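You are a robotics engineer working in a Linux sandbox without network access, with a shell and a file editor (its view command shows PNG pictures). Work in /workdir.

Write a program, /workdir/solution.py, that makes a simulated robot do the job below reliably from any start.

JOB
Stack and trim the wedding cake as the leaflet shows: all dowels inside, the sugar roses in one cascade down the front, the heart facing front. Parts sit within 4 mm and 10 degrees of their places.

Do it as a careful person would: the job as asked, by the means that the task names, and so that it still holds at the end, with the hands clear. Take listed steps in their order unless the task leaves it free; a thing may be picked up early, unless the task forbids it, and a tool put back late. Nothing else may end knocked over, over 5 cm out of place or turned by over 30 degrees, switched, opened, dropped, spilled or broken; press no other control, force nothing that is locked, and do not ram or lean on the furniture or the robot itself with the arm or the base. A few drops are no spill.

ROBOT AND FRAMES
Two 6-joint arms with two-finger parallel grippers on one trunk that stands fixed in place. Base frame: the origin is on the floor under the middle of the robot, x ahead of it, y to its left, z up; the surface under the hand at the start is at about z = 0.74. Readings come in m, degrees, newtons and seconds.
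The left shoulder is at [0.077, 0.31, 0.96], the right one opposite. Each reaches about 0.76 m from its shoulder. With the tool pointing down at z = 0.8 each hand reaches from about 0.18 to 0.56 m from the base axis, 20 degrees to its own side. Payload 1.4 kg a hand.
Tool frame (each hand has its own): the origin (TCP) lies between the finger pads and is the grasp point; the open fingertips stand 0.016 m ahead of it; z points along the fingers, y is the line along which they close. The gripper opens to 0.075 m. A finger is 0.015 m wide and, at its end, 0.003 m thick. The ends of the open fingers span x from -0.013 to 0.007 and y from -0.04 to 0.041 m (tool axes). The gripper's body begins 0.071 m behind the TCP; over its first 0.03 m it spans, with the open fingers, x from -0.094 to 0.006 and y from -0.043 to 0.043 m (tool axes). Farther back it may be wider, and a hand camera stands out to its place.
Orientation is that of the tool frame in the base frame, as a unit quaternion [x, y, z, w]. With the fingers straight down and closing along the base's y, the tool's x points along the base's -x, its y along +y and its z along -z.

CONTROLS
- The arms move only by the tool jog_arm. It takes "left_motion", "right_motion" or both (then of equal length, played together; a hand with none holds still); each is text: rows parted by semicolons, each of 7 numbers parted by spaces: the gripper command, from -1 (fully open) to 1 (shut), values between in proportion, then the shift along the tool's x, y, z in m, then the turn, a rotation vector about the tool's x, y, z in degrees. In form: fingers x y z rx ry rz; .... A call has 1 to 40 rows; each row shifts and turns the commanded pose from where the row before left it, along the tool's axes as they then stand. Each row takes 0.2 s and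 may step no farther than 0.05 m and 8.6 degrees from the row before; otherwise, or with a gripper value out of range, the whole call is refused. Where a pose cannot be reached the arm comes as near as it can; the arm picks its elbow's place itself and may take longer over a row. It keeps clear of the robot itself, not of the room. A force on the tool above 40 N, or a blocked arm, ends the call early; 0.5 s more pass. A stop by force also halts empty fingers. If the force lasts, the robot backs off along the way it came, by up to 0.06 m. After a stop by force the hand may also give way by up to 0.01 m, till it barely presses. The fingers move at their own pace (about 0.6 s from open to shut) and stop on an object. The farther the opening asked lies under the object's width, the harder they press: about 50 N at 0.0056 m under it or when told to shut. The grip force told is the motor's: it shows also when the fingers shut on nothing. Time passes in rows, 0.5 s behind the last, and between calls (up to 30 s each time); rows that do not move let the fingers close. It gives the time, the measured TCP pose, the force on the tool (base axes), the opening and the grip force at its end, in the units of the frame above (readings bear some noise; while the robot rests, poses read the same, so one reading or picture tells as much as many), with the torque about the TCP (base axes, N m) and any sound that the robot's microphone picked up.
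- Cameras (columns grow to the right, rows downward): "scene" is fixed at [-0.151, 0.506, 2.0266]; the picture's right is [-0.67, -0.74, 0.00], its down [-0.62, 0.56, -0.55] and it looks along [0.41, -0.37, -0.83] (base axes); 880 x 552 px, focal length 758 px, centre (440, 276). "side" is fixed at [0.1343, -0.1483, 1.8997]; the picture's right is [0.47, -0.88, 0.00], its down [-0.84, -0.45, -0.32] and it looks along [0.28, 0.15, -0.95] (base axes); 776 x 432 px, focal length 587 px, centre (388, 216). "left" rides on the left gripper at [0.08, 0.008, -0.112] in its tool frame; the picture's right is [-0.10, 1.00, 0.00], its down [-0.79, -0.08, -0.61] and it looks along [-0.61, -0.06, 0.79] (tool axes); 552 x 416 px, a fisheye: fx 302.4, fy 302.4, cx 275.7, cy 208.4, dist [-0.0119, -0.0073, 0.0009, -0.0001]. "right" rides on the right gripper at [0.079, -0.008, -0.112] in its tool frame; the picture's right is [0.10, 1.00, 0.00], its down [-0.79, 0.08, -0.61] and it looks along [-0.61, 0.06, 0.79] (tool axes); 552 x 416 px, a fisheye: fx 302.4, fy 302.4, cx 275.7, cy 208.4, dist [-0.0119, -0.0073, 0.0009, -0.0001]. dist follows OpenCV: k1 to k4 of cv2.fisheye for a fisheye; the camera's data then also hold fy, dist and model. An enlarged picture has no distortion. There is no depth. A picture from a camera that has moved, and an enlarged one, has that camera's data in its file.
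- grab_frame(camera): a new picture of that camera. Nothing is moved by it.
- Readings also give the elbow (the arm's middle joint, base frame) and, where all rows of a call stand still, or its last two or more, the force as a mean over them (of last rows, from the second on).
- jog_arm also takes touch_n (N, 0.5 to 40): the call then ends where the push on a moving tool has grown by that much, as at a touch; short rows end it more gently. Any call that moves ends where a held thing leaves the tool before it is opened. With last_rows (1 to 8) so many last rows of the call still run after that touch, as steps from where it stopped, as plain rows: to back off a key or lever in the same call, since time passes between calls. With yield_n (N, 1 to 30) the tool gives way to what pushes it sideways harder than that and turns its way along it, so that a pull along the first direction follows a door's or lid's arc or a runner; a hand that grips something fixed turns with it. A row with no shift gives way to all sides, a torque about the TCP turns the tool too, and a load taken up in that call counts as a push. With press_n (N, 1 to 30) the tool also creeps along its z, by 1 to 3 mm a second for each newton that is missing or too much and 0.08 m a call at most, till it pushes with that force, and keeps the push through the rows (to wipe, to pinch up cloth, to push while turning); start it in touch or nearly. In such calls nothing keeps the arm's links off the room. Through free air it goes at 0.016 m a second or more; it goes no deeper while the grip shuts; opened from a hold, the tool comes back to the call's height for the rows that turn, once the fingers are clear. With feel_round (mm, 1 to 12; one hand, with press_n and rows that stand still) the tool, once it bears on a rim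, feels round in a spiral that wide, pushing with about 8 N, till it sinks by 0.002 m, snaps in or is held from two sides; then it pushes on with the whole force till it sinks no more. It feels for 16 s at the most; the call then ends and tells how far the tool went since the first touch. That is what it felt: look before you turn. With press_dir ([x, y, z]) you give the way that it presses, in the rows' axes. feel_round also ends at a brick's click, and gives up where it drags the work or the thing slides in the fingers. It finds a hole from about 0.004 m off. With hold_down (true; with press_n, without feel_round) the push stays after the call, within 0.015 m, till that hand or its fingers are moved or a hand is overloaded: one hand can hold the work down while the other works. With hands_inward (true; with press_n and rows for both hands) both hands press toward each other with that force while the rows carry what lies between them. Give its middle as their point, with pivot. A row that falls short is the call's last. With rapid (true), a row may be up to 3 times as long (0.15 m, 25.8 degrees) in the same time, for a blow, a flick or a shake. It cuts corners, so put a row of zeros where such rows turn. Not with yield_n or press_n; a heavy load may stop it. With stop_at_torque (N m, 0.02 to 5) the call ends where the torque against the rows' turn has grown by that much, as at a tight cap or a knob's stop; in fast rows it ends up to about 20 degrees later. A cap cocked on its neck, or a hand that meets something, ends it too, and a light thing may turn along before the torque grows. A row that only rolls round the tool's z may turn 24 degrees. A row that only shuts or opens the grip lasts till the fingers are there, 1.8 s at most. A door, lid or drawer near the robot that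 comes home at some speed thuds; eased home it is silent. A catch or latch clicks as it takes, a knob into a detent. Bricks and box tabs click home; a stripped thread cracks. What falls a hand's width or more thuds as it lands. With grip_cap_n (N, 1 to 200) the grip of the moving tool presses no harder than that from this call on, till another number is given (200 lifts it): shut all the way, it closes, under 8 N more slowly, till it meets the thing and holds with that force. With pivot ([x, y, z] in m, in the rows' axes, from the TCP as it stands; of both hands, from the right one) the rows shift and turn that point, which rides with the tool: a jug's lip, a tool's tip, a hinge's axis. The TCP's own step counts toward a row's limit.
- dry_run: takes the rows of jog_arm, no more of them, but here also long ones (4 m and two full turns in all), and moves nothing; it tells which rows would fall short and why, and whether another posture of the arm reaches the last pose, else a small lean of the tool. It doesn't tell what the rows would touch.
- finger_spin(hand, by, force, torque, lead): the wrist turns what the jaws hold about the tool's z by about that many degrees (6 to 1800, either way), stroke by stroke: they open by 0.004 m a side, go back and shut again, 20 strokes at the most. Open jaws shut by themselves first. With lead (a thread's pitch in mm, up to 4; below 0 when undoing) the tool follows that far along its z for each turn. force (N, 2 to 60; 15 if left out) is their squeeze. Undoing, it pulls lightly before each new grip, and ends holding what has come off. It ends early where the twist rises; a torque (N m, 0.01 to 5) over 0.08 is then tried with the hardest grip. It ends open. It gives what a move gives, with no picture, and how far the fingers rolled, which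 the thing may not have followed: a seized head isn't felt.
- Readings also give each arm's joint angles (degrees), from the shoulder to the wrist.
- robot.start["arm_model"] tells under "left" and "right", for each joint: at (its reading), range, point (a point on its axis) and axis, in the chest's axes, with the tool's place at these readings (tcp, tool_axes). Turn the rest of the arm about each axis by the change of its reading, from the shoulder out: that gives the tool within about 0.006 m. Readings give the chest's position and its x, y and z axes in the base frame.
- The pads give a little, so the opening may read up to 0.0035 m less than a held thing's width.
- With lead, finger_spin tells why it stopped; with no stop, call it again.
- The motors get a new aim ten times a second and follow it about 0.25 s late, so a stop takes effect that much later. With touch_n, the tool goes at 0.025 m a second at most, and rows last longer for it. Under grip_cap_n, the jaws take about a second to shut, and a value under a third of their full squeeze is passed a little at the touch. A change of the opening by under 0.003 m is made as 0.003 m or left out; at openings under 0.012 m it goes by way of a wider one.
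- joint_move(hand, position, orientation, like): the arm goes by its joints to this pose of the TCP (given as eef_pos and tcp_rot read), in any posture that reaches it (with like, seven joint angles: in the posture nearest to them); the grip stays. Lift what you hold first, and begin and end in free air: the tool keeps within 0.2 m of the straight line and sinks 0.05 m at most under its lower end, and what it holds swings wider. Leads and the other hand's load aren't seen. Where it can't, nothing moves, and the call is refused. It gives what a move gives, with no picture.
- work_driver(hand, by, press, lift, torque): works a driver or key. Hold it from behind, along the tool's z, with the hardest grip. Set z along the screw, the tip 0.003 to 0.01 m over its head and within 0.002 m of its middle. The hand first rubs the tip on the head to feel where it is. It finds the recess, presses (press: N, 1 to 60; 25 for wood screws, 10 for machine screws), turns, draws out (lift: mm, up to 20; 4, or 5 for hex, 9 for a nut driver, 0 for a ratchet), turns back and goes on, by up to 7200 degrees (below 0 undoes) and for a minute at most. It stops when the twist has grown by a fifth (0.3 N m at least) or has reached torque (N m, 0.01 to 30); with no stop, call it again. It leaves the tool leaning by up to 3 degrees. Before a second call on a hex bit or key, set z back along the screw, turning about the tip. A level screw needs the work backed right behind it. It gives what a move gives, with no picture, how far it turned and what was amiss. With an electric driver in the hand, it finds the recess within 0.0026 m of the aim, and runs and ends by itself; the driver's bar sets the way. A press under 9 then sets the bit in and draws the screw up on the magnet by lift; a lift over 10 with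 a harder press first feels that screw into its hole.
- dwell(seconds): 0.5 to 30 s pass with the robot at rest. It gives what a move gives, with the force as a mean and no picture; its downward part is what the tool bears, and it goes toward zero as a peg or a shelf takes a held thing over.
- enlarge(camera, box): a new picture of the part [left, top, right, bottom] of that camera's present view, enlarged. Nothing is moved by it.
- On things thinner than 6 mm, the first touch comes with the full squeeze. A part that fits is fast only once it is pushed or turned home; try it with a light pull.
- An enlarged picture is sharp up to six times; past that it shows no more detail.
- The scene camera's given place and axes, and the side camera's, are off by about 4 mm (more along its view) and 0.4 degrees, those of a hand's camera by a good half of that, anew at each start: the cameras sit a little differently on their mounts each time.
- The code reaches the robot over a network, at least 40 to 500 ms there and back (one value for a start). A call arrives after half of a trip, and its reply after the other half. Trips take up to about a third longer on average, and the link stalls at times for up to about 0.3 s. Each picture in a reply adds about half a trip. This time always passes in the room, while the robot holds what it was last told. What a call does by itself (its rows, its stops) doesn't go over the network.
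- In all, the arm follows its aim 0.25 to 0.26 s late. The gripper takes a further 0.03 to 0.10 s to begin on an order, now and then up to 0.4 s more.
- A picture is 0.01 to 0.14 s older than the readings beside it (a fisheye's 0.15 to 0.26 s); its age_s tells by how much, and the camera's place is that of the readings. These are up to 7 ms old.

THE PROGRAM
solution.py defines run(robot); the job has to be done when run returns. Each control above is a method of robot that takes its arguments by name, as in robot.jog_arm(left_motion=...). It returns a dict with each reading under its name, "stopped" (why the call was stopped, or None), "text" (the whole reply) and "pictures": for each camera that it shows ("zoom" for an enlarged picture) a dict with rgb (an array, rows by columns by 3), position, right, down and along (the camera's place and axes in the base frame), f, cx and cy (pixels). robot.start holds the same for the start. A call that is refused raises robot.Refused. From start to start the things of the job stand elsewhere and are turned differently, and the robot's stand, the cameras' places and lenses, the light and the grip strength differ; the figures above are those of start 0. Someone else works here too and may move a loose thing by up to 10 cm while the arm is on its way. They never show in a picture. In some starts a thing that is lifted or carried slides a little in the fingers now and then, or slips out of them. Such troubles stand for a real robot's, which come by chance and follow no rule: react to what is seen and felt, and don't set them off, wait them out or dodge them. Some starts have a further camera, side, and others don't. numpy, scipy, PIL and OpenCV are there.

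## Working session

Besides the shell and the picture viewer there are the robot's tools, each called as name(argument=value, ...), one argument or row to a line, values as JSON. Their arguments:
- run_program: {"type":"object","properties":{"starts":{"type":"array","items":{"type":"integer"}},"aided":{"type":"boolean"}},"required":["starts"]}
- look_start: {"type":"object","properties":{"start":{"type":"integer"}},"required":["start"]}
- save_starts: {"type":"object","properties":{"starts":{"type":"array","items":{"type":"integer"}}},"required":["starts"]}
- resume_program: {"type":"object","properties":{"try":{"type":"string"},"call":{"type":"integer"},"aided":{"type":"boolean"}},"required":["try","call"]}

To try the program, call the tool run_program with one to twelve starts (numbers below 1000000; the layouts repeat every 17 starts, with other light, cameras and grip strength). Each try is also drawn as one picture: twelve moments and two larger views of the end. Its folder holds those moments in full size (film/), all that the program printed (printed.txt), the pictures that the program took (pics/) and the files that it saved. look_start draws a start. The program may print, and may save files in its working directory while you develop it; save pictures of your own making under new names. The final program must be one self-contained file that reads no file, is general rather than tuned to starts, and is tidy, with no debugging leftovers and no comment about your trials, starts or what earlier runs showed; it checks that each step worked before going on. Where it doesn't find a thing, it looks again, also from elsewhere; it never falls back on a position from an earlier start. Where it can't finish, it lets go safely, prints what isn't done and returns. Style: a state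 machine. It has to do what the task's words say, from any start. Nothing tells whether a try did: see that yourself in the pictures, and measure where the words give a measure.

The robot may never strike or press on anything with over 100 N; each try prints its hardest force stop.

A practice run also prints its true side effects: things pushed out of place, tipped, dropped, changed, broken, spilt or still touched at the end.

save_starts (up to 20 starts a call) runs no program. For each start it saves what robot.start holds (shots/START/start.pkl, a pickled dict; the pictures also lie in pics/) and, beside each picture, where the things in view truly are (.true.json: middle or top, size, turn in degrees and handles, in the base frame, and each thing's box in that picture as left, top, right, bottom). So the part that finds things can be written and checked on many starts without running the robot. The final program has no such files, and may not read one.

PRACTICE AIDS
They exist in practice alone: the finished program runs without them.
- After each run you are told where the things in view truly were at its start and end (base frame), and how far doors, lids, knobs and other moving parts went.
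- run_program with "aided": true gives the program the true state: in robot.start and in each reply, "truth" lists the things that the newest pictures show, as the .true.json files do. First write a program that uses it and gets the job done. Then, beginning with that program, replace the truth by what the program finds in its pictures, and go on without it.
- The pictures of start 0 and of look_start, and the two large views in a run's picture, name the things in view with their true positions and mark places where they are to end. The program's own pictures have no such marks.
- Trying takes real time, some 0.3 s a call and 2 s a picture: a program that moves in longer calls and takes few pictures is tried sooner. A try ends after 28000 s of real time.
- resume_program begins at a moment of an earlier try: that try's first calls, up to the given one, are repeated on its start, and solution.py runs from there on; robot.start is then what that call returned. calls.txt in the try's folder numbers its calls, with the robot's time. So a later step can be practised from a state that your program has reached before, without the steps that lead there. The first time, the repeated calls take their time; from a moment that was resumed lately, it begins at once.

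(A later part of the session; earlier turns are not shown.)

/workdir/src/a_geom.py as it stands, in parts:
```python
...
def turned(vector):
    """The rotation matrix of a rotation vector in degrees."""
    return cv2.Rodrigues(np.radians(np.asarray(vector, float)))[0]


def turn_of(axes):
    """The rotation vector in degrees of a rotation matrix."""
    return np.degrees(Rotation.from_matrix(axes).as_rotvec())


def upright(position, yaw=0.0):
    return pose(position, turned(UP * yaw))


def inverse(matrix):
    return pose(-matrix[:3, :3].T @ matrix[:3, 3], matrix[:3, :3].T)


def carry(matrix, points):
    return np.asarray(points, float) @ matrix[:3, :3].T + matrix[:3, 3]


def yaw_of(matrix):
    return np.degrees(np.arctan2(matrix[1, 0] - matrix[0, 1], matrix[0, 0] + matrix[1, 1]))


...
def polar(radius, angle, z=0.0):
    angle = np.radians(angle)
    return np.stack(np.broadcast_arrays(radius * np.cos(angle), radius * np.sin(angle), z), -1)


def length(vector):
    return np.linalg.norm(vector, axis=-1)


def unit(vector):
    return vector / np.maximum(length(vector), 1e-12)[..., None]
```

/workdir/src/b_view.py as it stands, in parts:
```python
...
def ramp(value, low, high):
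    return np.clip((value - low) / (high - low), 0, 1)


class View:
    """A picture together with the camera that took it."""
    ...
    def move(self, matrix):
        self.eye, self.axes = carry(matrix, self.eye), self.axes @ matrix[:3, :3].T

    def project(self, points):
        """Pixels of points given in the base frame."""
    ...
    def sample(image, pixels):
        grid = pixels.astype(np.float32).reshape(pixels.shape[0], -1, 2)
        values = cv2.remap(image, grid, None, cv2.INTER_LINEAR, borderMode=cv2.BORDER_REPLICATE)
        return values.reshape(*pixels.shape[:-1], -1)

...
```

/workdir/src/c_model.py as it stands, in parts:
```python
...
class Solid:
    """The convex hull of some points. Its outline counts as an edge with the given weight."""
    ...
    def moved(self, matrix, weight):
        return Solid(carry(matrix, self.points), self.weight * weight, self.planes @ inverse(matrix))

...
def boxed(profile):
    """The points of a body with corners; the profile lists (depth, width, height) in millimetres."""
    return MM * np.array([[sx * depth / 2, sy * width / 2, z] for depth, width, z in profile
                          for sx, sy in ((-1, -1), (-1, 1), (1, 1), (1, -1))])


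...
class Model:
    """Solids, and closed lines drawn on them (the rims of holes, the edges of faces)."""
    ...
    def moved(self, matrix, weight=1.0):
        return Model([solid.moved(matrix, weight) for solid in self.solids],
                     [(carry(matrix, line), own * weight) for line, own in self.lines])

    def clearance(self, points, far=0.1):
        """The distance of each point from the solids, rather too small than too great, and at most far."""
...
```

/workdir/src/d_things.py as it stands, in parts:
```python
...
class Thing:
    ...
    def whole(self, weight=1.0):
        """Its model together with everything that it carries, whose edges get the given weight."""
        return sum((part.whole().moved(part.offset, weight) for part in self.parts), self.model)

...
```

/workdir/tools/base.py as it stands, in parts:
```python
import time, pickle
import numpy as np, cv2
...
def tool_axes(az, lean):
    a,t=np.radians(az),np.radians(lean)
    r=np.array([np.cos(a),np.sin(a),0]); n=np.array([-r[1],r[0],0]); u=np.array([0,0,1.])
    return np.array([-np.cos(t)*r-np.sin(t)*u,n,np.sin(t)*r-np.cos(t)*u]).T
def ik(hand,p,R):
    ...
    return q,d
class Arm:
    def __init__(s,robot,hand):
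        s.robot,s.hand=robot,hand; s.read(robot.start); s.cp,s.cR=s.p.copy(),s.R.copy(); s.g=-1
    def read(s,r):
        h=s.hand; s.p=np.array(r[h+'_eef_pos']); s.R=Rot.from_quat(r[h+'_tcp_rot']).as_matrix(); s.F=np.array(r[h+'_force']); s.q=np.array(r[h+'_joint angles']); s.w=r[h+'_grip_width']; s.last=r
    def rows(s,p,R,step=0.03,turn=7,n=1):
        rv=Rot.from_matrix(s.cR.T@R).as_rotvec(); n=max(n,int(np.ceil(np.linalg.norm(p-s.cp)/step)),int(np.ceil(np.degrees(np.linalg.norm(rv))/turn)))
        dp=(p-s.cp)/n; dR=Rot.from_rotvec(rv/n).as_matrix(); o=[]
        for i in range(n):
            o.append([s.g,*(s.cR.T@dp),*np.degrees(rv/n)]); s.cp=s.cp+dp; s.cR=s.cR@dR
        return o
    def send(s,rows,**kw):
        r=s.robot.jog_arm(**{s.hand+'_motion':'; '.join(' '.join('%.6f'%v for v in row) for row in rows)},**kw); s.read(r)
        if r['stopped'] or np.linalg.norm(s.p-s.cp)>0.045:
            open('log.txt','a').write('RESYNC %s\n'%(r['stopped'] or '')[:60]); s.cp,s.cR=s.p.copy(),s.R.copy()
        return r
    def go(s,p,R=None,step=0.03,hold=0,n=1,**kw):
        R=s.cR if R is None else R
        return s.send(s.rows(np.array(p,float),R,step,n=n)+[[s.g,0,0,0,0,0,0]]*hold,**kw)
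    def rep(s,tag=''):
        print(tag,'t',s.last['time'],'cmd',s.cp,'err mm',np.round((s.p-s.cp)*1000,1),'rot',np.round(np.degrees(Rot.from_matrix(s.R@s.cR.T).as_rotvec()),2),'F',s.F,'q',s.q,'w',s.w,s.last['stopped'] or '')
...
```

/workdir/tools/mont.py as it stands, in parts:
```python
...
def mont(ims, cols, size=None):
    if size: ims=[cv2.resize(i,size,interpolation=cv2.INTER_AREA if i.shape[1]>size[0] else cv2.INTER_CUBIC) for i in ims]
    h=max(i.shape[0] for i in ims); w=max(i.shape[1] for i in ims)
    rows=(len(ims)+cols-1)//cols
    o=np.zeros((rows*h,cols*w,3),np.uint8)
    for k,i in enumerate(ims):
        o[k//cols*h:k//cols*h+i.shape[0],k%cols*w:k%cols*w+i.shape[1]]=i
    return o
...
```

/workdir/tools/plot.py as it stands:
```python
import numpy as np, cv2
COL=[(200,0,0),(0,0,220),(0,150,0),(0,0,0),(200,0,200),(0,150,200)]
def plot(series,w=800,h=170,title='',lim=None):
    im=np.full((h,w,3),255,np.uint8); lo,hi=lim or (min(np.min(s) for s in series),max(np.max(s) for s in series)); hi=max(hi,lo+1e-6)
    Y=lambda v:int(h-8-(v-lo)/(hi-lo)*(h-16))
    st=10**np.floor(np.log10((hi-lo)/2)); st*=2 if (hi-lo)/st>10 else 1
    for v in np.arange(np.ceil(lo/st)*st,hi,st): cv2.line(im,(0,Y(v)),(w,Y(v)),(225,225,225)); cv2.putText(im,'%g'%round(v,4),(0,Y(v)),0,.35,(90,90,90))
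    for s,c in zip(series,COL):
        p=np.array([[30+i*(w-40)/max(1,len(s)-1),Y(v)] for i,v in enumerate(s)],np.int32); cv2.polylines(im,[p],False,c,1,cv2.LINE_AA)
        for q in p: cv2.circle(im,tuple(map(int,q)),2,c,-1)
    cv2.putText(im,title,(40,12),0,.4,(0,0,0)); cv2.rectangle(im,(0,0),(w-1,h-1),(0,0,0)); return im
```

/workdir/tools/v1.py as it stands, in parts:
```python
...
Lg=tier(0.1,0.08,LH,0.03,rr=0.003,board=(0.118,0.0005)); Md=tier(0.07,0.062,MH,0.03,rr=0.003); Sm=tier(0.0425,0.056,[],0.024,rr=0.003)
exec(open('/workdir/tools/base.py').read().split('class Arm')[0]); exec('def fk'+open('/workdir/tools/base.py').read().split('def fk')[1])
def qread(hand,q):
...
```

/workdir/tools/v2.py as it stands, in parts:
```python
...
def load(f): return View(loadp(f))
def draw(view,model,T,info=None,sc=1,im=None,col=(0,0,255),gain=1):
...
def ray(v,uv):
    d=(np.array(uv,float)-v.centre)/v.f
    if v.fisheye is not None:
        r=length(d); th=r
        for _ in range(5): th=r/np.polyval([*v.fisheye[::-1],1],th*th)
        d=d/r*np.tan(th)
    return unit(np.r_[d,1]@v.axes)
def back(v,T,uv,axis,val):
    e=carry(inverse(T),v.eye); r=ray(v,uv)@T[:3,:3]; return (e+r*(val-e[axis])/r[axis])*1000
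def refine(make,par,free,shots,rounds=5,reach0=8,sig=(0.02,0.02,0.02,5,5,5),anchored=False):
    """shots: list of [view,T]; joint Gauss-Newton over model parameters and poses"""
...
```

```bash
cd /workdir; cat > tools/s2.py <<'E'
exec(open('/workdir/tools/v2.py').read())
s=pickle.load(open('shots/0/start.pkl','rb')); A=View(s['pictures']['scene']); B=View(s['pictures']['side'])
def tri(a,b):
    r1,r2=ray(A,a),ray(B,b); t=np.linalg.lstsq(np.array([r1,-r2]).T,B.eye-A.eye,rcond=None)[0]; return (A.eye+r1*t[0]+B.eye+r2*t[1])/2
print(tri((291,118),(477,28)),tri((436,8),(713,93)),tri((362,241),(440,165)),back(A,np.eye(4),(362,241),2,.74),back(A,np.eye(4),(297,196),2,.74),back(B,np.eye(4),(655,232),2,.74))
S=pickle.load(open('my/survey.pkl','rb'))
def card(p):
    P=np.array([(x+t,y,z) for x,z in((0,0),(p['d'],p['h'])) for y in(-p['w']/2,p['w']/2) for t in(0,2)])*MM
    return Model([Solid(P)])
par=dict(d=110,h=230,w=340); shots=[]; cs=[]
for n in range(17):
    s=pickle.load(open('shots/%d/start.pkl'%n,'rb')); c=max((S[n,k,'large'] for k in('scene','side')),key=lambda x:x[1])[0][:3,3]
    v=View(s['pictures']['scene']); best=(None,0)
    for dx in (0.14,0.18,0.22,0.26):
      for dy in (-.08,-.04,0,.04,.08):
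        for yw in (-15,0,15):
          best=max(best,fit(v,card(par),upright([c[0]+dx,c[1]+dy,0.74],yw),(.03,.03,.003,.3,.3,10),0.03),key=lambda x:x[1])
    shots.append([v,best[0]]); cs.append(c)
par=refine(card,par,dict(d=1,h=1,w=1),shots,8,16,(.03,.03,.003,.3,.3,10))
for n,(s,c) in enumerate(zip(shots,cs)): print(n,c[:2].round(2),s[1][:2,3].round(3),(s[1][:2,3]-c[:2]).round(3),round(yaw_of(s[1])))
cv2.imwrite('my/m1.png',mont([draw(s[0],card(par),s[1],sc=0.5) for s in shots[:16]],4))
E
python tools/s2.py
```

```text
[0.7965 0.0198 1.0042] [ 0.8628 -0.3994  1.0041] [ 0.643  -0.0069  0.7417] [660.2715  -5.001  740.    ] [851.1223  24.2603 740.    ] [ 703.0128 -470.7325  740.    ]
{'d': 113.47, 'h': 225.63, 'w': 341.09} [0.6  0.59 0.49 0.53 0.48 0.54 0.51 0.44 0.51 0.59 0.52 0.48 0.7  0.68 0.58 0.54 0.59]
0 [ 0.45 -0.1 ] [ 0.686 -0.173] [ 0.236 -0.07 ] 9
1 [0.4 0.1] [0.582 0.178] [0.184 0.077] 0
2 [ 0.45 -0.09] [0.681 0.003] [0.236 0.096] -14
3 [ 0.4 -0.1] [ 0.613 -0.073] [0.215 0.029] 1
4 [ 0.45 -0.11] [ 0.698 -0.048] [0.251 0.057] -2
5 [ 0.45 -0.11] [ 0.674 -0.18 ] [ 0.226 -0.074] 1
6 [ 0.4  -0.05] [ 0.629 -0.11 ] [ 0.233 -0.062] -3
7 [0.4  0.05] [0.641 0.025] [ 0.241 -0.024] 0
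8 [ 0.45 -0.1 ] [ 0.72  -0.198] [ 0.267 -0.093] -6
9 [ 0.45 -0.05] [ 0.708 -0.033] [0.26  0.014] -3
10 [0.4  0.05] [0.644 0.023] [ 0.246 -0.023] 2
11 [ 0.45 -0.1 ] [ 0.71  -0.072] [0.258 0.028] -4
12 [ 0.45 -0.1 ] [ 0.719 -0.164] [ 0.264 -0.067] 0
13 [ 0.4  -0.05] [ 0.646 -0.056] [ 0.246 -0.007] 1
14 [ 0.46 -0.05] [0.703 0.011] [0.24  0.057] -2
15 [ 0.5 -0. ] [ 0.682 -0.092] [ 0.181 -0.092] 15
16 [ 0.45 -0.  ] [ 0.665 -0.09 ] [ 0.211 -0.086] -2
```

View /workdir/my/m1.png

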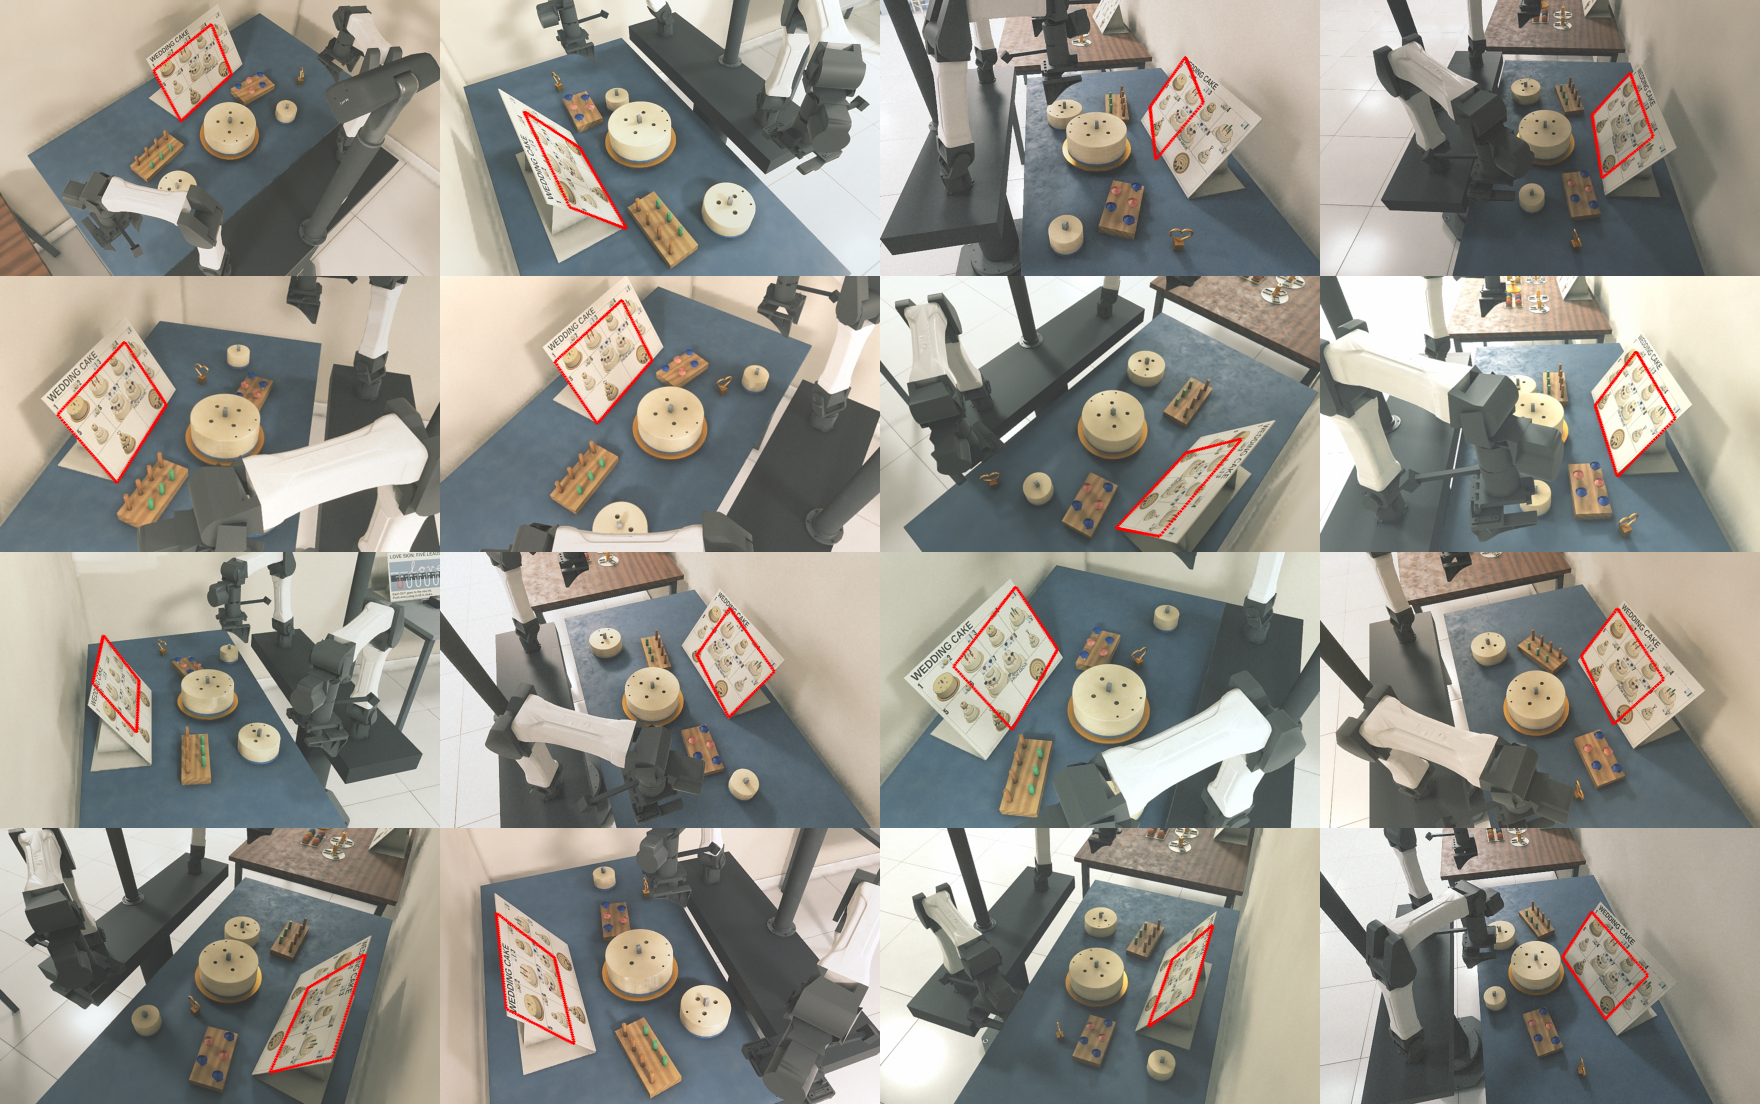

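```bash
cd /workdir; sed -i 's/par=dict(d=110,h=230,w=340)/par=dict(d=152,h=264,w=425)/' tools/s2.py; cat >> tools/s2.py <<'E'
ims=[]
for n in (0,3,4,5,9,10,11,12):
    s=pickle.load(open('shots/%d/start.pkl'%n,'rb')); v=View(s['pictures']['side']); T=fit(v,card(par),shots[n][1],(.01,.01,.003,.3,.3,2),0.015)[0]
    u,w=np.meshgrid(np.linspace(1,-1,440),np.linspace(1,0,310)); P=np.stack([w*par['d'],u*par['w']/2,w*par['h']],-1)*MM
    ims.append(np.clip(v.sample(s['pictures']['side']['rgb'].astype(np.float32),v.project(carry(T,P))),0,255).astype(np.uint8)[:,:,::-1])
cv2.imwrite('my/m1.png',mont(ims,4))
E
python tools/s2.py
```

```text
[0.7965 0.0198 1.0042] [ 0.8628 -0.3994  1.0041] [ 0.643  -0.0069  0.7417] [660.2715  -5.001  740.    ] [851.1223  24.2603 740.    ] [ 703.0128 -470.7325  740.    ]
{'d': 152.23, 'h': 261.05, 'w': 424.99} [0.98 0.94 0.95 0.98 0.92 0.98 0.97 0.93 0.97 0.98 0.98 0.98 0.82 0.95 0.98 0.5  0.98]
0 [ 0.45 -0.1 ] [ 0.694 -0.217] [ 0.244 -0.115] 9
1 [0.4 0.1] [0.583 0.13 ] [0.184 0.03 ] 0
2 [ 0.45 -0.09] [ 0.668 -0.13 ] [ 0.223 -0.036] 3
3 [ 0.4 -0.1] [ 0.615 -0.102] [ 0.217 -0.   ] 1
4 [ 0.45 -0.11] [ 0.696 -0.094] [0.249 0.012] -2
5 [ 0.45 -0.11] [ 0.675 -0.223] [ 0.227 -0.118] 1
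6 [ 0.4  -0.05] [ 0.63  -0.062] [ 0.234 -0.014] -3
7 [0.4  0.05] [0.643 0.078] [0.243 0.029] 0
8 [ 0.45 -0.1 ] [ 0.681 -0.056] [0.228 0.048] -6
9 [ 0.45 -0.05] [0.69  0.012] [0.242 0.058] 3
10 [0.4  0.05] [0.636 0.094] [0.239 0.047] -5
11 [ 0.45 -0.1 ] [ 0.705 -0.139] [ 0.253 -0.039] 3
12 [ 0.45 -0.1 ] [ 0.676 -0.158] [ 0.222 -0.061] 0
13 [ 0.4  -0.05] [ 0.593 -0.049] [ 0.194 -0.001] 0
14 [ 0.46 -0.05] [0.666 0.019] [0.202 0.066] -2
15 [ 0.5 -0. ] [0.636 0.083] [0.134 0.084] 15
16 [ 0.45 -0.  ] [ 0.647 -0.046] [ 0.193 -0.042] 4
```

View /workdir/my/m1.png

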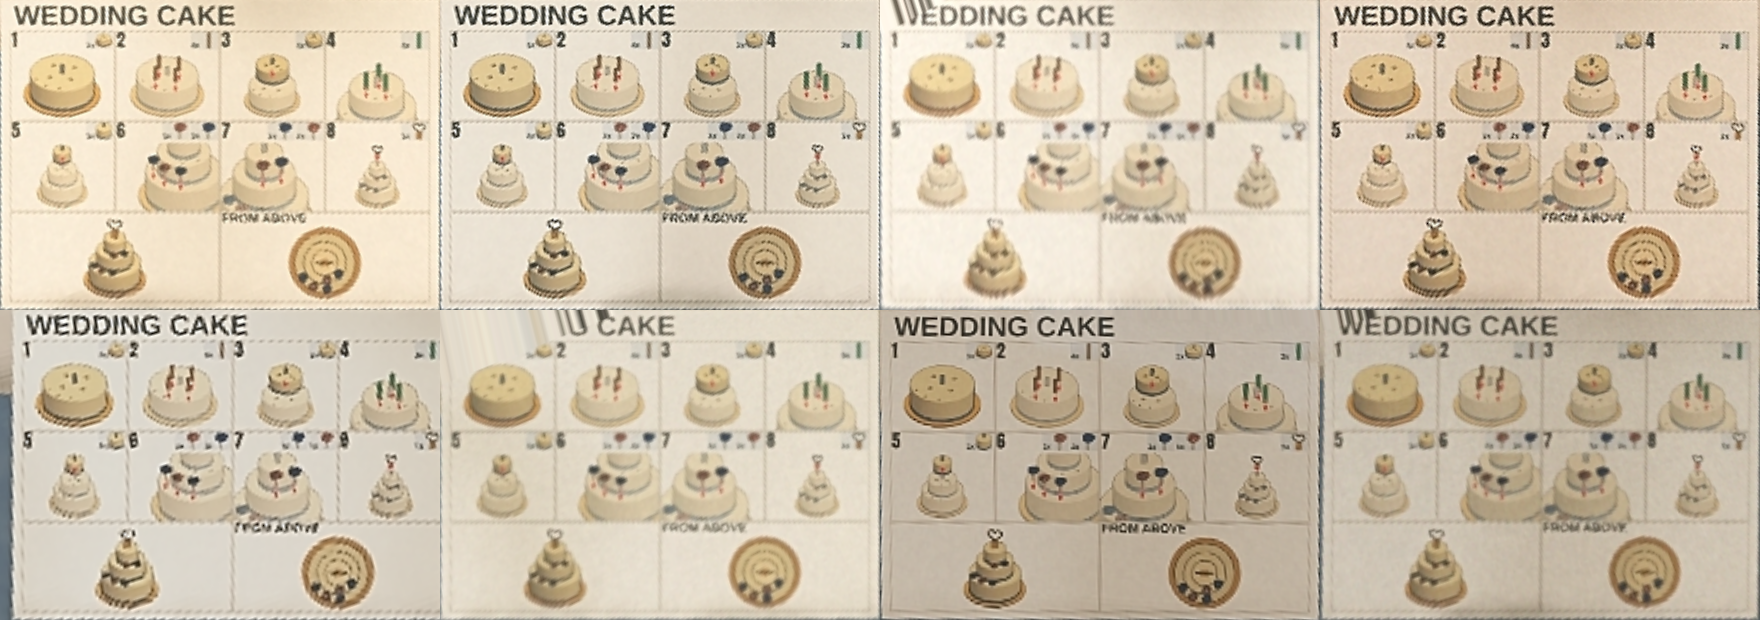

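```bash
cd /workdir; python - <<'E'
import pickle,numpy as np
for n in range(17):
    s=pickle.load(open('shots/%d/start.pkl'%n,'rb')); print(s['chest position'],s['arm_model']['left']['point'][0],s['arm_model']['right']['point'][0],end=' | ')
E
grep -h -i -o "stopped[^\"]\{0,120\}" runs/*/printed.txt | sort | uniq -c | sort -rn | head; cat runs/01[0-3]*/log.txt 2>/dev/null | sort | uniq -c | sort -rn | head; head -5 runs/014_start0/calls.txt | cut -c1-250
```

```text
[-0.0001, 0.0, 0.9599] [0.06, 0.3, -0.0409] [0.06, -0.3, -0.0409] | [0.0, -0.0001, 0.9598] [0.06, 0.3, -0.0409] [0.06, -0.3, -0.0409] | [-0.0001, 0.0001, 0.9601] [0.06, 0.3, -0.0409] [0.06, -0.3, -0.0409] | [-0.0, -0.0, 0.96] [0.06, 0.3, -0.0409] [0.06, -0.3, -0.0409] | [-0.0001, 0.0001, 0.96] [0.06, 0.3, -0.0409] [0.06, -0.3, -0.0409] | [-0.0002, 0.0001, 0.96] [0.06, 0.3, -0.0409] [0.06, -0.3, -0.0409] | [0.0, -0.0001, 0.96] [0.06, 0.3, -0.0409] [0.06, -0.3, -0.0409] | [0.0001, -0.0001, 0.96] [0.06, 0.3, -0.0409] [0.06, -0.3, -0.0409] | [0.0, 0.0001, 0.96] [0.06, 0.3, -0.0409] [0.06, -0.3, -0.0409] | [0.0, 0.0001, 0.9599] [0.06, 0.3, -0.0409] [0.06, -0.3, -0.0409] | [0.0, -0.0, 0.9601] [0.06, 0.3, -0.0409] [0.06, -0.3, -0.0409] | [0.0, 0.0001, 0.9601] [0.06, 0.3, -0.0409] [0.06, -0.3, -0.0409] | [-0.0, -0.0001, 0.9599] [0.06, 0.3, -0.0409] [0.06, -0.3, -0.0409] | [0.0001, -0.0, 0.9599] [0.06, 0.3, -0.0409] [0.06, -0.3, -0.0409] | [0.0001, 0.0, 0.9601] [0.06, 0.3, -0.0409] [0.06, -0.3, -0.0409] | [-0.0, 0.0, 0.9599] [0.06, 0.3, -0.0409] [0.06, -0.3, -0.0409] | [0.0001, 0.0002, 0.9601] [0.06, 0.3, -0.0409] [0.06, -0.3, -0.0409] |       1 stopped': None, 'text': 'left hand would fall short: row 1 (row 1: the arm is stretched; short by 0.066 m and 0.0 degrees; no c
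      1 stopped', 'text', 'time', 'left_eef_pos', 'left_tcp_rot', 'left_force', 'left_torque', 'left_grip_width', 'left_finger_force', 
      1 stopped', 'text', 'taken', 'truth', 'pictures']
      1 stopped in row 9 (right hand): the held thing left the tool; the commanded pose is now the measured one [ 0.0016 -0.0004  0.003
      1 stopped in row 7 (left hand): the held thing left the tool; the commanded pose is now the measured one [0.0027 0.0003 0.0056]
      1 stopped in row 5 (right hand): the held thing left the tool; the commanded pose is now the measured one [ 0.0012 -0.0021  0.002
      1 stopped in row 4 (right hand): the held thing left the tool; the commanded pose is now the measured one [-0.0102  0.0004 -0.037
      1 stopped in row 12 (left hand): the held thing left the tool; the commanded pose is now the measured one [-0.0062  0.0018 -0.006
      1 stopped in row 12 (left hand): the held thing left the tool; the commanded pose is now the measured one [-0.0047  0.002  -0.005
      1 stopped in row 1 (left hand): the held thing left the tool; the commanded pose is now the measured one [-0.0096  0.003   0.0325
     10 RESYNC stopped in row 1 (right hand): the held thing left the tool;
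      9 RESYNC stopped in row 1 (left hand): the held thing left the tool; 
      3 RESYNC stopped in row 4 (right hand): the held thing left the tool;
      1 small pos 0.0145 45 0.03: | 15.7/6.4 14.8/3.3 14.8/2.5 14.8/2.4 | 15.4/8.9 14.3/4.1 14.3/3.5 14.3/3.7 up 14.3/3.6 14.3/3.4 dz 0 yaw -147 14.3/3.1 | 15.7/6.5 14.8/3.1 14.8/2.8 14.8/2.2 | 15.4/9.2 14.3/5.0 14.3/3.8 14.3/4.3 | 15.7/6.3 14.8/2.7 14.8/2.5 14.8/3.2 up 14.8/2.1 14.8/2.0 dz 38 yaw -147 14.8/2.6 
      1 small pos 0.0135 45 0.022: | 13.3/0.1 13.3/0.1 13.3/0.0 13.3/0.0 | 13.3/0.0 13.3/0.0 13.3/0.1 13.3/0.0 up 13.3/0.1 13.3/0.1 dz 0 yaw -147 13.3/0.1 | 13.3/0.1 13.3/0.0 13.3/0.1 13.3/0.0 | 13.3/0.0 13.3/0.0 13.3/0.1 13.3/0.1 | 13.3/0.0 13.3/0.1 13.3/0.0 13.3/0.1 up 13.3/0.0 13.3/0.1 dz 0 yaw -147 13.3/0.0 
      1 small pos 0.0104 0 0.02: | 11.6/5.6 11.0/3.7 11.0/2.7 11.0/3.1 | 11.2/6.4 10.8/4.3 10.6/3.4 10.6/3.8 up 10.4/2.9 10.4/3.1 dz 10 yaw -147 10.4/2.7 | 11.2/4.2 11.0/2.6 10.8/2.4 10.8/1.6 | 11.0/5.6 10.4/3.2 10.4/3.0 10.4/4.0 | 11.4/4.5 11.0/2.3 10.8/2.3 10.8/2.1 up 10.8/2.0 10.8/2.4 dz 39 yaw -147 10.8/2.4 
      1 small pos 0.01 0 0.02: | 10.1/0.9 10.6/3.4 10.6/3.2 10.6/3.3 | 10.6/7.6 10.1/5.2 10.1/5.4 10.1/4.8 up 10.1/4.7 9.9/5.2 dz 0 yaw -146 9.9/4.5 | 11.0/6.2 10.6/3.0 10.6/2.7 10.6/3.5 | 12.9/0.2 10.6/2.6 10.6/3.3 10.6/3.1 | 11.0/0.2 10.6/3.5 10.3/3.3 10.3/3.3 up 10.3/2.4 10.3/2.0 dz 40 yaw -147 10.3/2.8 
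      1 small pos 0.01 0 0.016: | 10.4/2.4 10.4/4.0 10.6/3.9 10.6/4.0 | 11.0/9.5 10.2/6.0 10.2/5.5 10.2/5.8 up 10.0/4.9 10.0/4.7 dz 9 yaw -147 10.0/4.0 | 11.2/5.5 10.6/2.8 10.6/3.0 10.6/2.7 | 10.8/7.9 10.0/4.6 10.0/4.6 10.0/4.5 | 11.2/6.1 10.6/2.8 10.6/3.2 10.6/2.5 up 10.6/2.2 10.6/2.4 dz 36 yaw -148 10.6/2.2 
      1 small pos 0.0096 0 0.02: | 9.4/0.8 9.7/2.9 9.7/2.3 9.7/2.3 | 10.4/3.6 10.1/2.3 10.1/1.9 10.1/2.2 up 10.1/2.7 10.1/2.0 dz 5 yaw -147 10.1/1.9 | 12.6/0.0 9.4/2.9 9.4/2.9 9.4/2.7 | 9.7/4.9 9.4/2.7 9.4/2.8 9.4/3.1 | 9.0/45.4 8.6/0.1 8.6/0.0 8.6/0.0 up 8.6/0.1 8.6/0.2 dz 0 yaw -147 8.6/0.5 
      1 small cap 7 45 0.03: | 16.3/3.8 14.8/3.3 14.8/3.8 14.4/3.7 | 14.8/3.9 14.8/2.7 14.8/3.0 14.8/3.1 up 14.4/3.3 14.4/3.5 dz 34 yaw -147 14.4/3.4 | 15.5/5.1 14.4/4.2 14.1/3.7 14.1/4.2 | 15.5/6.1 14.1/4.8 14.1/4.8 14.1/4.2 | 15.5/5.7 14.1/4.6 14.1/4.8 14.1/4.7 up 14.1/4.2 14.1/4.2 dz 36 yaw -147 14.1/4.5 
1 3.1 s jog_arm
2 3.4 s grab_frame
3 3.9 s enlarge
4 6.5 s jog_arm
5 6.8 s grab_frame
```

```bash
cd /workdir; cat > src/g_arm.py <<'E'
# ----------------------------------------------------------------------------------------------
# The arms: kinematics, the shape of the hand, cameras and motion
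# ----------------------------------------------------------------------------------------------
SHOULDER_OUT, UPPER_ARM, FOREARM, WRIST = 0.02, 0.26404, 0.25225, 0.0738
WRIST_TO_TCP = np.array([0.044, 0.0, 0.1664])
JOINT_LOW = np.array([-145, -86, 8, -73, -86, -116])
JOINT_HIGH = np.array([145, 116, 159, 100, 86, 116])
WIDE_OPEN = 0.075


class Trouble(Exception):
    """A step did not work."""


def hand_pose(position, heading, lean):
    """Fingers that point down, leaning forward along the heading, and close along a level line."""
    return upright(position, heading) @ pose(axes=turned([0, 180 - lean, 0]))


def heading_and_lean(tool):
    heading = np.degrees(np.arctan2(-tool[0, 1], tool[1, 1]))
    return heading, np.degrees(np.arctan2(tool[:3, 2] @ polar(1, heading), -tool[2, 2]))


def joints_of(root, tools):
    """Swing, lift, elbow bend, wrist pitch, wrist yaw and roll for one or many tool poses."""
    across, along = tools[..., :3, 0], tools[..., :3, 2]
    wrist = tools[..., :3, 3] - tools[..., :3, :3] @ WRIST_TO_TCP - root
    swing = np.arctan2(wrist[..., 1], wrist[..., 0])
    out = polar(1, np.degrees(swing))
    yaw = np.arcsin((along * np.cross(UP, out)).sum(-1))
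    slope = np.arctan2((along * out).sum(-1), along[..., 2]) % (2 * np.pi)
    level = np.cos(slope)[..., None] * out - np.sin(slope)[..., None] * UP
    roll = np.arctan2((across * np.cross(along, level)).sum(-1), (across * level).sum(-1))
    ahead = length(wrist[..., :2]) - SHOULDER_OUT - WRIST * np.sin(slope)
    above = wrist[..., 2] - WRIST * np.cos(slope)
    bend = np.arccos(np.clip((ahead ** 2 + above ** 2 - UPPER_ARM ** 2 - FOREARM ** 2) / (2 * UPPER_ARM * FOREARM), -1, 1))
    lift = np.arctan2(ahead, above) - np.arctan2(FOREARM * np.sin(bend), UPPER_ARM + FOREARM * np.cos(bend))
    return np.degrees(np.stack([swing, lift, bend, slope - lift - bend, yaw, roll], -1))


def tool_of(root, joints):
    swing, lift, bend, pitch, yaw, roll = joints
    tool = upright(root, swing) @ pose([SHOULDER_OUT, 0, 0])
    for angle, link in ((lift, UPPER_ARM), (bend, FOREARM), (pitch, WRIST)):
        tool = tool @ pose(axes=turned([0, angle, 0])) @ pose(link * UP)
    return tool @ pose(axes=turned([-yaw, 0, 0]) @ turned(roll * UP)) @ pose(WRIST_TO_TCP)


def between(start, end, shift, turn):
    """Poses from after the start up to the end, no farther apart than the given shift and turn."""
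    way, twist = end[:3, 3] - start[:3, 3], turn_of(start[:3, :3].T @ end[:3, :3])
    count = int(max(length(way) / shift, length(twist) / turn)) + 1
    return [pose(start[:3, 3] + share * way, start[:3, :3] @ turned(share * twist)) for share in np.arange(1, count + 1) / count]


def gripper_model(opening):
    """The gripper as its own camera sees it."""
    tip = [(5.3, 0.2, 16), (5.3, 3.2, 16), (-6.7, 0.2, 16), (-6.7, 2, 16)]
    waist = [(6, 0.2, -10), (6, 7, -10), (-32, 1.5, -10), (-32, 5, -10)]
    root = [(6, 22.7, -48), (6, 1, -62), (6, 26.5, -62), (-90, 8, -62), (-90, 9, -62)]
    fingers = [Solid((MM * np.array(piece) + [0, opening / 2, 0]) * [1, side, 1])
               for side in (-1, 1) for piece in (tip + waist, waist + root)]
    return Model([*fingers, Solid(boxed([(110, 110, -62), (110, 110, -100)]) - [0.044, 0, 0], 0)])


def gripper_balls(opening):
    """Balls (x, y, z, radius) that stand for the fingers, the gripper's body, its camera and the wrist."""
    finger = MM * np.array([(x, y, z, 0) for z, near, far, thick in
                            ((16, 6, -6, 3), (5, 6, -16, 5), (-8, 6, -27, 7), (-22, 6, -40, 12), (-36, 6, -53, 18), (-48, 6, -68, 24), (-58, 6, -93, 27))
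                            for x, y in ((near, 0), (near, thick), (far, 0), (far, 2 + thick / 3))])
    body = [(x, y, -80, 18) for x in (-78, -44, -10) for y in (-32, 0, 32)]
    body += [(82, 0, -114, 28), (50, 0, -122, 15), (20, 0, -128, 15), (-44, 0, -120, 42), (-44, 0, -170, 48), (-44, 0, -220, 52)]
    return np.vstack([(finger + [0, opening / 2, 0, 0]) * [1, side, 1, 1] for side in (-1, 1)] + [MM * np.array(body)])


class Camera:
    """A camera that is fixed in the room."""

    pose = np.eye(4)
    slack = (0.004, 0.5)

    def __init__(self, robot, name):
        self.robot, self.name = robot, name
        self.lens = View(robot.start["pictures"][name])

    def look(self, at=None, radius=None):
        """A new picture, enlarged around a point if one is given."""
        if at is None:
            view = View(self.robot.grab_frame(camera=self.name)["pictures"][self.name])
        else:
            local, size = carry(inverse(self.pose), at), self.lens.size
            half = np.clip(self.lens.f * radius / length(local - self.lens.eye), 40, size.min() / 2 - 1)
            middle = np.clip(self.lens.project(local), half, size - half)
            box = [int(edge) for edge in (*(middle - half), *(middle + half))]
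            view = View(self.robot.enlarge(camera=self.name, box=box)["pictures"]["zoom"])
        view.eye, view.axes = self.lens.eye, self.lens.axes
        view.move(self.pose)
        return view


class Arm(Camera):
    """An arm with its gripper and camera.

    The readings are off by some degrees and millimetres. What the camera tells about that is kept
    as a correction, so that `pose` and all goals are true poses in the base frame.
    """

    slack = (0.015, 3.0)

    def __init__(self, robot, name):
        super().__init__(robot, name)
        self.root = np.add(robot.start["chest position"], [*robot.start["arm_model"][name]["point"][0][:2], 0])
        self.shift, self.twist = np.zeros(3), np.eye(3)
        self.parts, self.grip = [], -1.0
        self.lead = np.outer([-1, 1], [0.25, 0.7, 0.45, 0.45, 0.4, 0.3])
        self.take(robot.start)
        self.command = self.reading
        self.lens.move(inverse(self.reading))

    def take(self, reply):
        axes = Rotation.from_quat(reply[self.name + "_tcp_rot"]).as_matrix()
        self.reading = pose(reply[self.name + "_eef_pos"], axes)
        self.opening = reply[self.name + "_grip_width"]

    @property
    def pose(self):
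        return pose(self.reading[:3, 3] + self.shift, self.twist @ self.reading[:3, :3])

    def as_read(self, tool):
        return pose(tool[:3, 3] - self.shift, self.twist.T @ tool[:3, :3])

    def correct(self, matrix):
        true = matrix @ self.pose
        self.shift, self.twist = true[:3, 3] - self.reading[:3, 3], true[:3, :3] @ self.reading[:3, :3].T

    def calibrate(self):
        """Finds the camera's true place on the hand from the fingers in its picture."""
        view = self.look()
        view.move(inverse(self.pose))
        fingers, quality = fit(view, gripper_model(self.opening), np.eye(4), (0.002,) * 3 + (0.25,) * 3, 0.006)
        if quality > 0.45:
            self.lens.move(inverse(fingers))
        return quality > 0.45

    def gripper(self):
        return gripper_model(self.opening).moved(self.pose)

    def jog(self, commands, **options):
        """Sends the commanded poses as rows. Returns why the call was stopped, if it was."""
        rows = []
        for command in commands:
            for step in between(self.command, command, 0.048, 8.3):
                change = inverse(self.command) @ step
                rows.append(" ".join(f"{value:.6f}" for value in (self.grip, *change[:3, 3], *turn_of(change[:3, :3]))))
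                self.command = step
        for first in range(0, len(rows), 40):
            reply = self.robot.jog_arm(**{self.name + "_motion": "; ".join(rows[first:first + 40])}, **options)
            self.take(reply)
            if reply["stopped"] or "commanded pose is now" in reply["text"]:
                self.command = self.reading
                return reply["stopped"] or "fell short"
        return None

    def go(self, *goals, pace=0.03, free=True):
        """Moves in straight lines through the goals, by at most `pace` metres a row.

        Each joint trails its command by an angle that depends on the way it turns. The commands lead by
        that angle, which is learnt from the moves that end in free air.
        """
        path = [self.reading]
        for goal in goals:
            path += between(path[-1], self.as_read(goal), pace, 200 * pace)
        angles = joints_of(self.root, np.array(path))
        lead = joints_of(self.root, self.command) - angles[0]
        commands, anchor, way = [], angles[0], np.zeros(6, int)
        for before, after in zip(angles, angles[1:]):
            turning = abs(after - anchor) > 0.05
            way, anchor = np.where(turning, np.sign(after - anchor), way).astype(int), np.where(turning, after, anchor)
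            lead = np.where(turning, self.lead[(way + 1) // 2, range(6)], lead)
            commands += [after + lead] if commands else [before + lead, after + lead]
        stopped = self.jog([tool_of(self.root, np.clip(joints, JOINT_LOW, JOINT_HIGH)) for joints in commands + commands[-1:]])
        if free and not stopped:
            self.learn(way, angles[0])
        return stopped

    def learn(self, way, start):
        now = joints_of(self.root, self.reading)
        lead = joints_of(self.root, self.command) - now
        for joint in np.flatnonzero(way):
            side = (way[joint] + 1) // 2
            error = lead[joint] - self.lead[side, joint]
            far = abs(now - start).max() > 4
            self.lead[side, joint] += 0.8 * error
            self.lead[1 - side, joint] += 0.4 * error * far
            other = self.lead[side, joint] - way[joint] * np.clip(self.lead[1, joint] - self.lead[0, joint], 0.3, 3.0)
            self.lead[1 - side, joint] = other

    def open(self, opening):
        self.grip = float(np.clip(1 - 2 * opening / WIDE_OPEN, -1, 1))
        self.jog([self.command])

    def close(self, force):
        self.grip = 1.0
        self.jog([self.command], grip_cap_n=force)

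    def wait(self, seconds):
        self.take(self.robot.dwell(seconds=seconds))


E
cat > src/h_plan.py <<'E'
# ----------------------------------------------------------------------------------------------
# Planning: how to hold a part, and which way to go
# ----------------------------------------------------------------------------------------------
def raised(tool, height):
    return pose(height * UP) @ tool


def gaps(obstacles, tools, balls):
    """For each tool pose, the least distance of the balls from the obstacles and the table."""
    centres = np.einsum("...ij,nj->...ni", tools[..., :3, :3], balls[:, :3]) + tools[..., None, :3, 3]
    return (np.minimum(obstacles.clearance(centres), centres[..., 2] - TABLE) - balls[:, 3]).min(-1)


def strain(arm, tools):
    """A cost for each tool pose that grows as the joints near their limits; infinite beyond them."""
    joints = joints_of(arm.root, tools)
    room = np.minimum(joints - JOINT_LOW - [0, 0, 10, 0, 0, 0], JOINT_HIGH - joints).min(-1)
    return np.where(room > 3, 4 * ramp(room, 28, 0) ** 2 + (abs(joints[..., 5]) / 100) ** 2, np.inf)


def pose_costs(arm, obstacles, tools, opening):
    """Strain and nearness to the obstacles, for tool poses whose last axis runs along one short move."""
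    cost = strain(arm, tools).max(-1)
    possible = np.isfinite(cost)
    gap = gaps(obstacles, tools[possible], gripper_balls(opening)).min(-1, initial=1)
    cost[possible] += np.where(gap > 0.002, 4 * ramp(gap, 0.016, 0) ** 2, np.inf)
    return cost


def within_reach(arm, tool):
    """The tool pose, drawn in toward the shoulder as far as the arm needs."""
    inward = unit((arm.root - tool[:3, 3]) * [1, 1, 0])
    options = np.array([pose(distance * inward) @ tool for distance in np.arange(0, 0.25, 0.01)])
    return options[np.argmax(joints_of(arm.root, options)[:, 2] > 38)]


def plan_route(arm, goal, obstacles, lowest=0.0):
    """Via poses that bring the hand and what it holds to the goal with the most room for the least detour."""
    start = arm.pose
    balls = gripper_balls(arm.opening)
    for part in arm.parts:
        corners = np.vstack([solid.points[::1 + len(solid.points) // 24] for solid in part.whole().moved(part.offset).solids])
        balls = np.vstack([balls, np.c_[corners, np.zeros(len(corners))]])
    ends = gaps(obstacles, np.array([start, goal]), balls)
    angles = np.array([heading_and_lean(start), heading_and_lean(goal)])
    routes = [[goal]] if abs(angles[1, 0] - angles[0, 0]) < 90 and not lowest else []
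    for height in max(start[2, 3], goal[2, 3], lowest) + np.array([0, 0.03, 0.06, 0.1, 0.14, 0.19, 0.25]):
        for bulge in (0, 0.08):
            vias = []
            for share in np.linspace(0, 1, 5):
                place = start[:3, 3] + share * (goal[:3, 3] - start[:3, 3])
                place = [place[0] - bulge * (0 < share < 1), place[1], height]
                vias.append(within_reach(arm, hand_pose(place, *(angles[0] + share * (angles[1] - angles[0])))))
            routes.append([*vias, goal])

    def cost(route):
        path = np.array([step for a, b in zip([start, *route], route) for step in between(a, b, 0.015, 5)])
        away = [length(path[:, :3, 3] - end[:3, 3]) for end in (start, goal)]
        wanted = np.minimum(0.04, np.minimum(ends[0] + 0.4 * away[0], ends[1] + 0.4 * away[1]) - 0.002)
        joints = joints_of(arm.root, path)
        beyond = np.maximum(JOINT_LOW + 3 - joints, joints - JOINT_HIGH + 3).clip(0).max()
        lack = (wanted - gaps(obstacles, path, balls)).clip(0).max()
        return 60 * lack + 0.1 * beyond + length(np.diff(path[:, :3, 3], axis=0)).sum()

    return min(routes, key=cost)


E
cat > tools/p1.py <<'E'
exec(open('/workdir/tools/v2.py').read())
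exec(open('/workdir/tools/base.py').read().split('class Arm')[0].replace('import time, pickle',''))
root=np.array([0.06,0.3,0.96]); T=hand_pose([0.45,0.0,0.9],-60,35); print(abs(T[:3,:3]-tool_axes(-60,35)).max(),heading_and_lean(T))
q=joints_of(root,T); print(q,ik('left',T[:3,3],T[:3,:3])); print(abs(tool_of(root,q)-T).max())
E
python tools/p1.py
```

```text
3.3306690738754696e-16 (np.float64(-59.99999999999999), np.float64(34.999999999999986))
[-34.6004  30.5335  74.0494  43.1028 -14.2423  21.2538] (array([-34.6004,  30.5335,  87.7994,  29.3528, -14.2423,  21.2538]), np.float64(0.4122547094389401))
3.3306690738754696e-16
```

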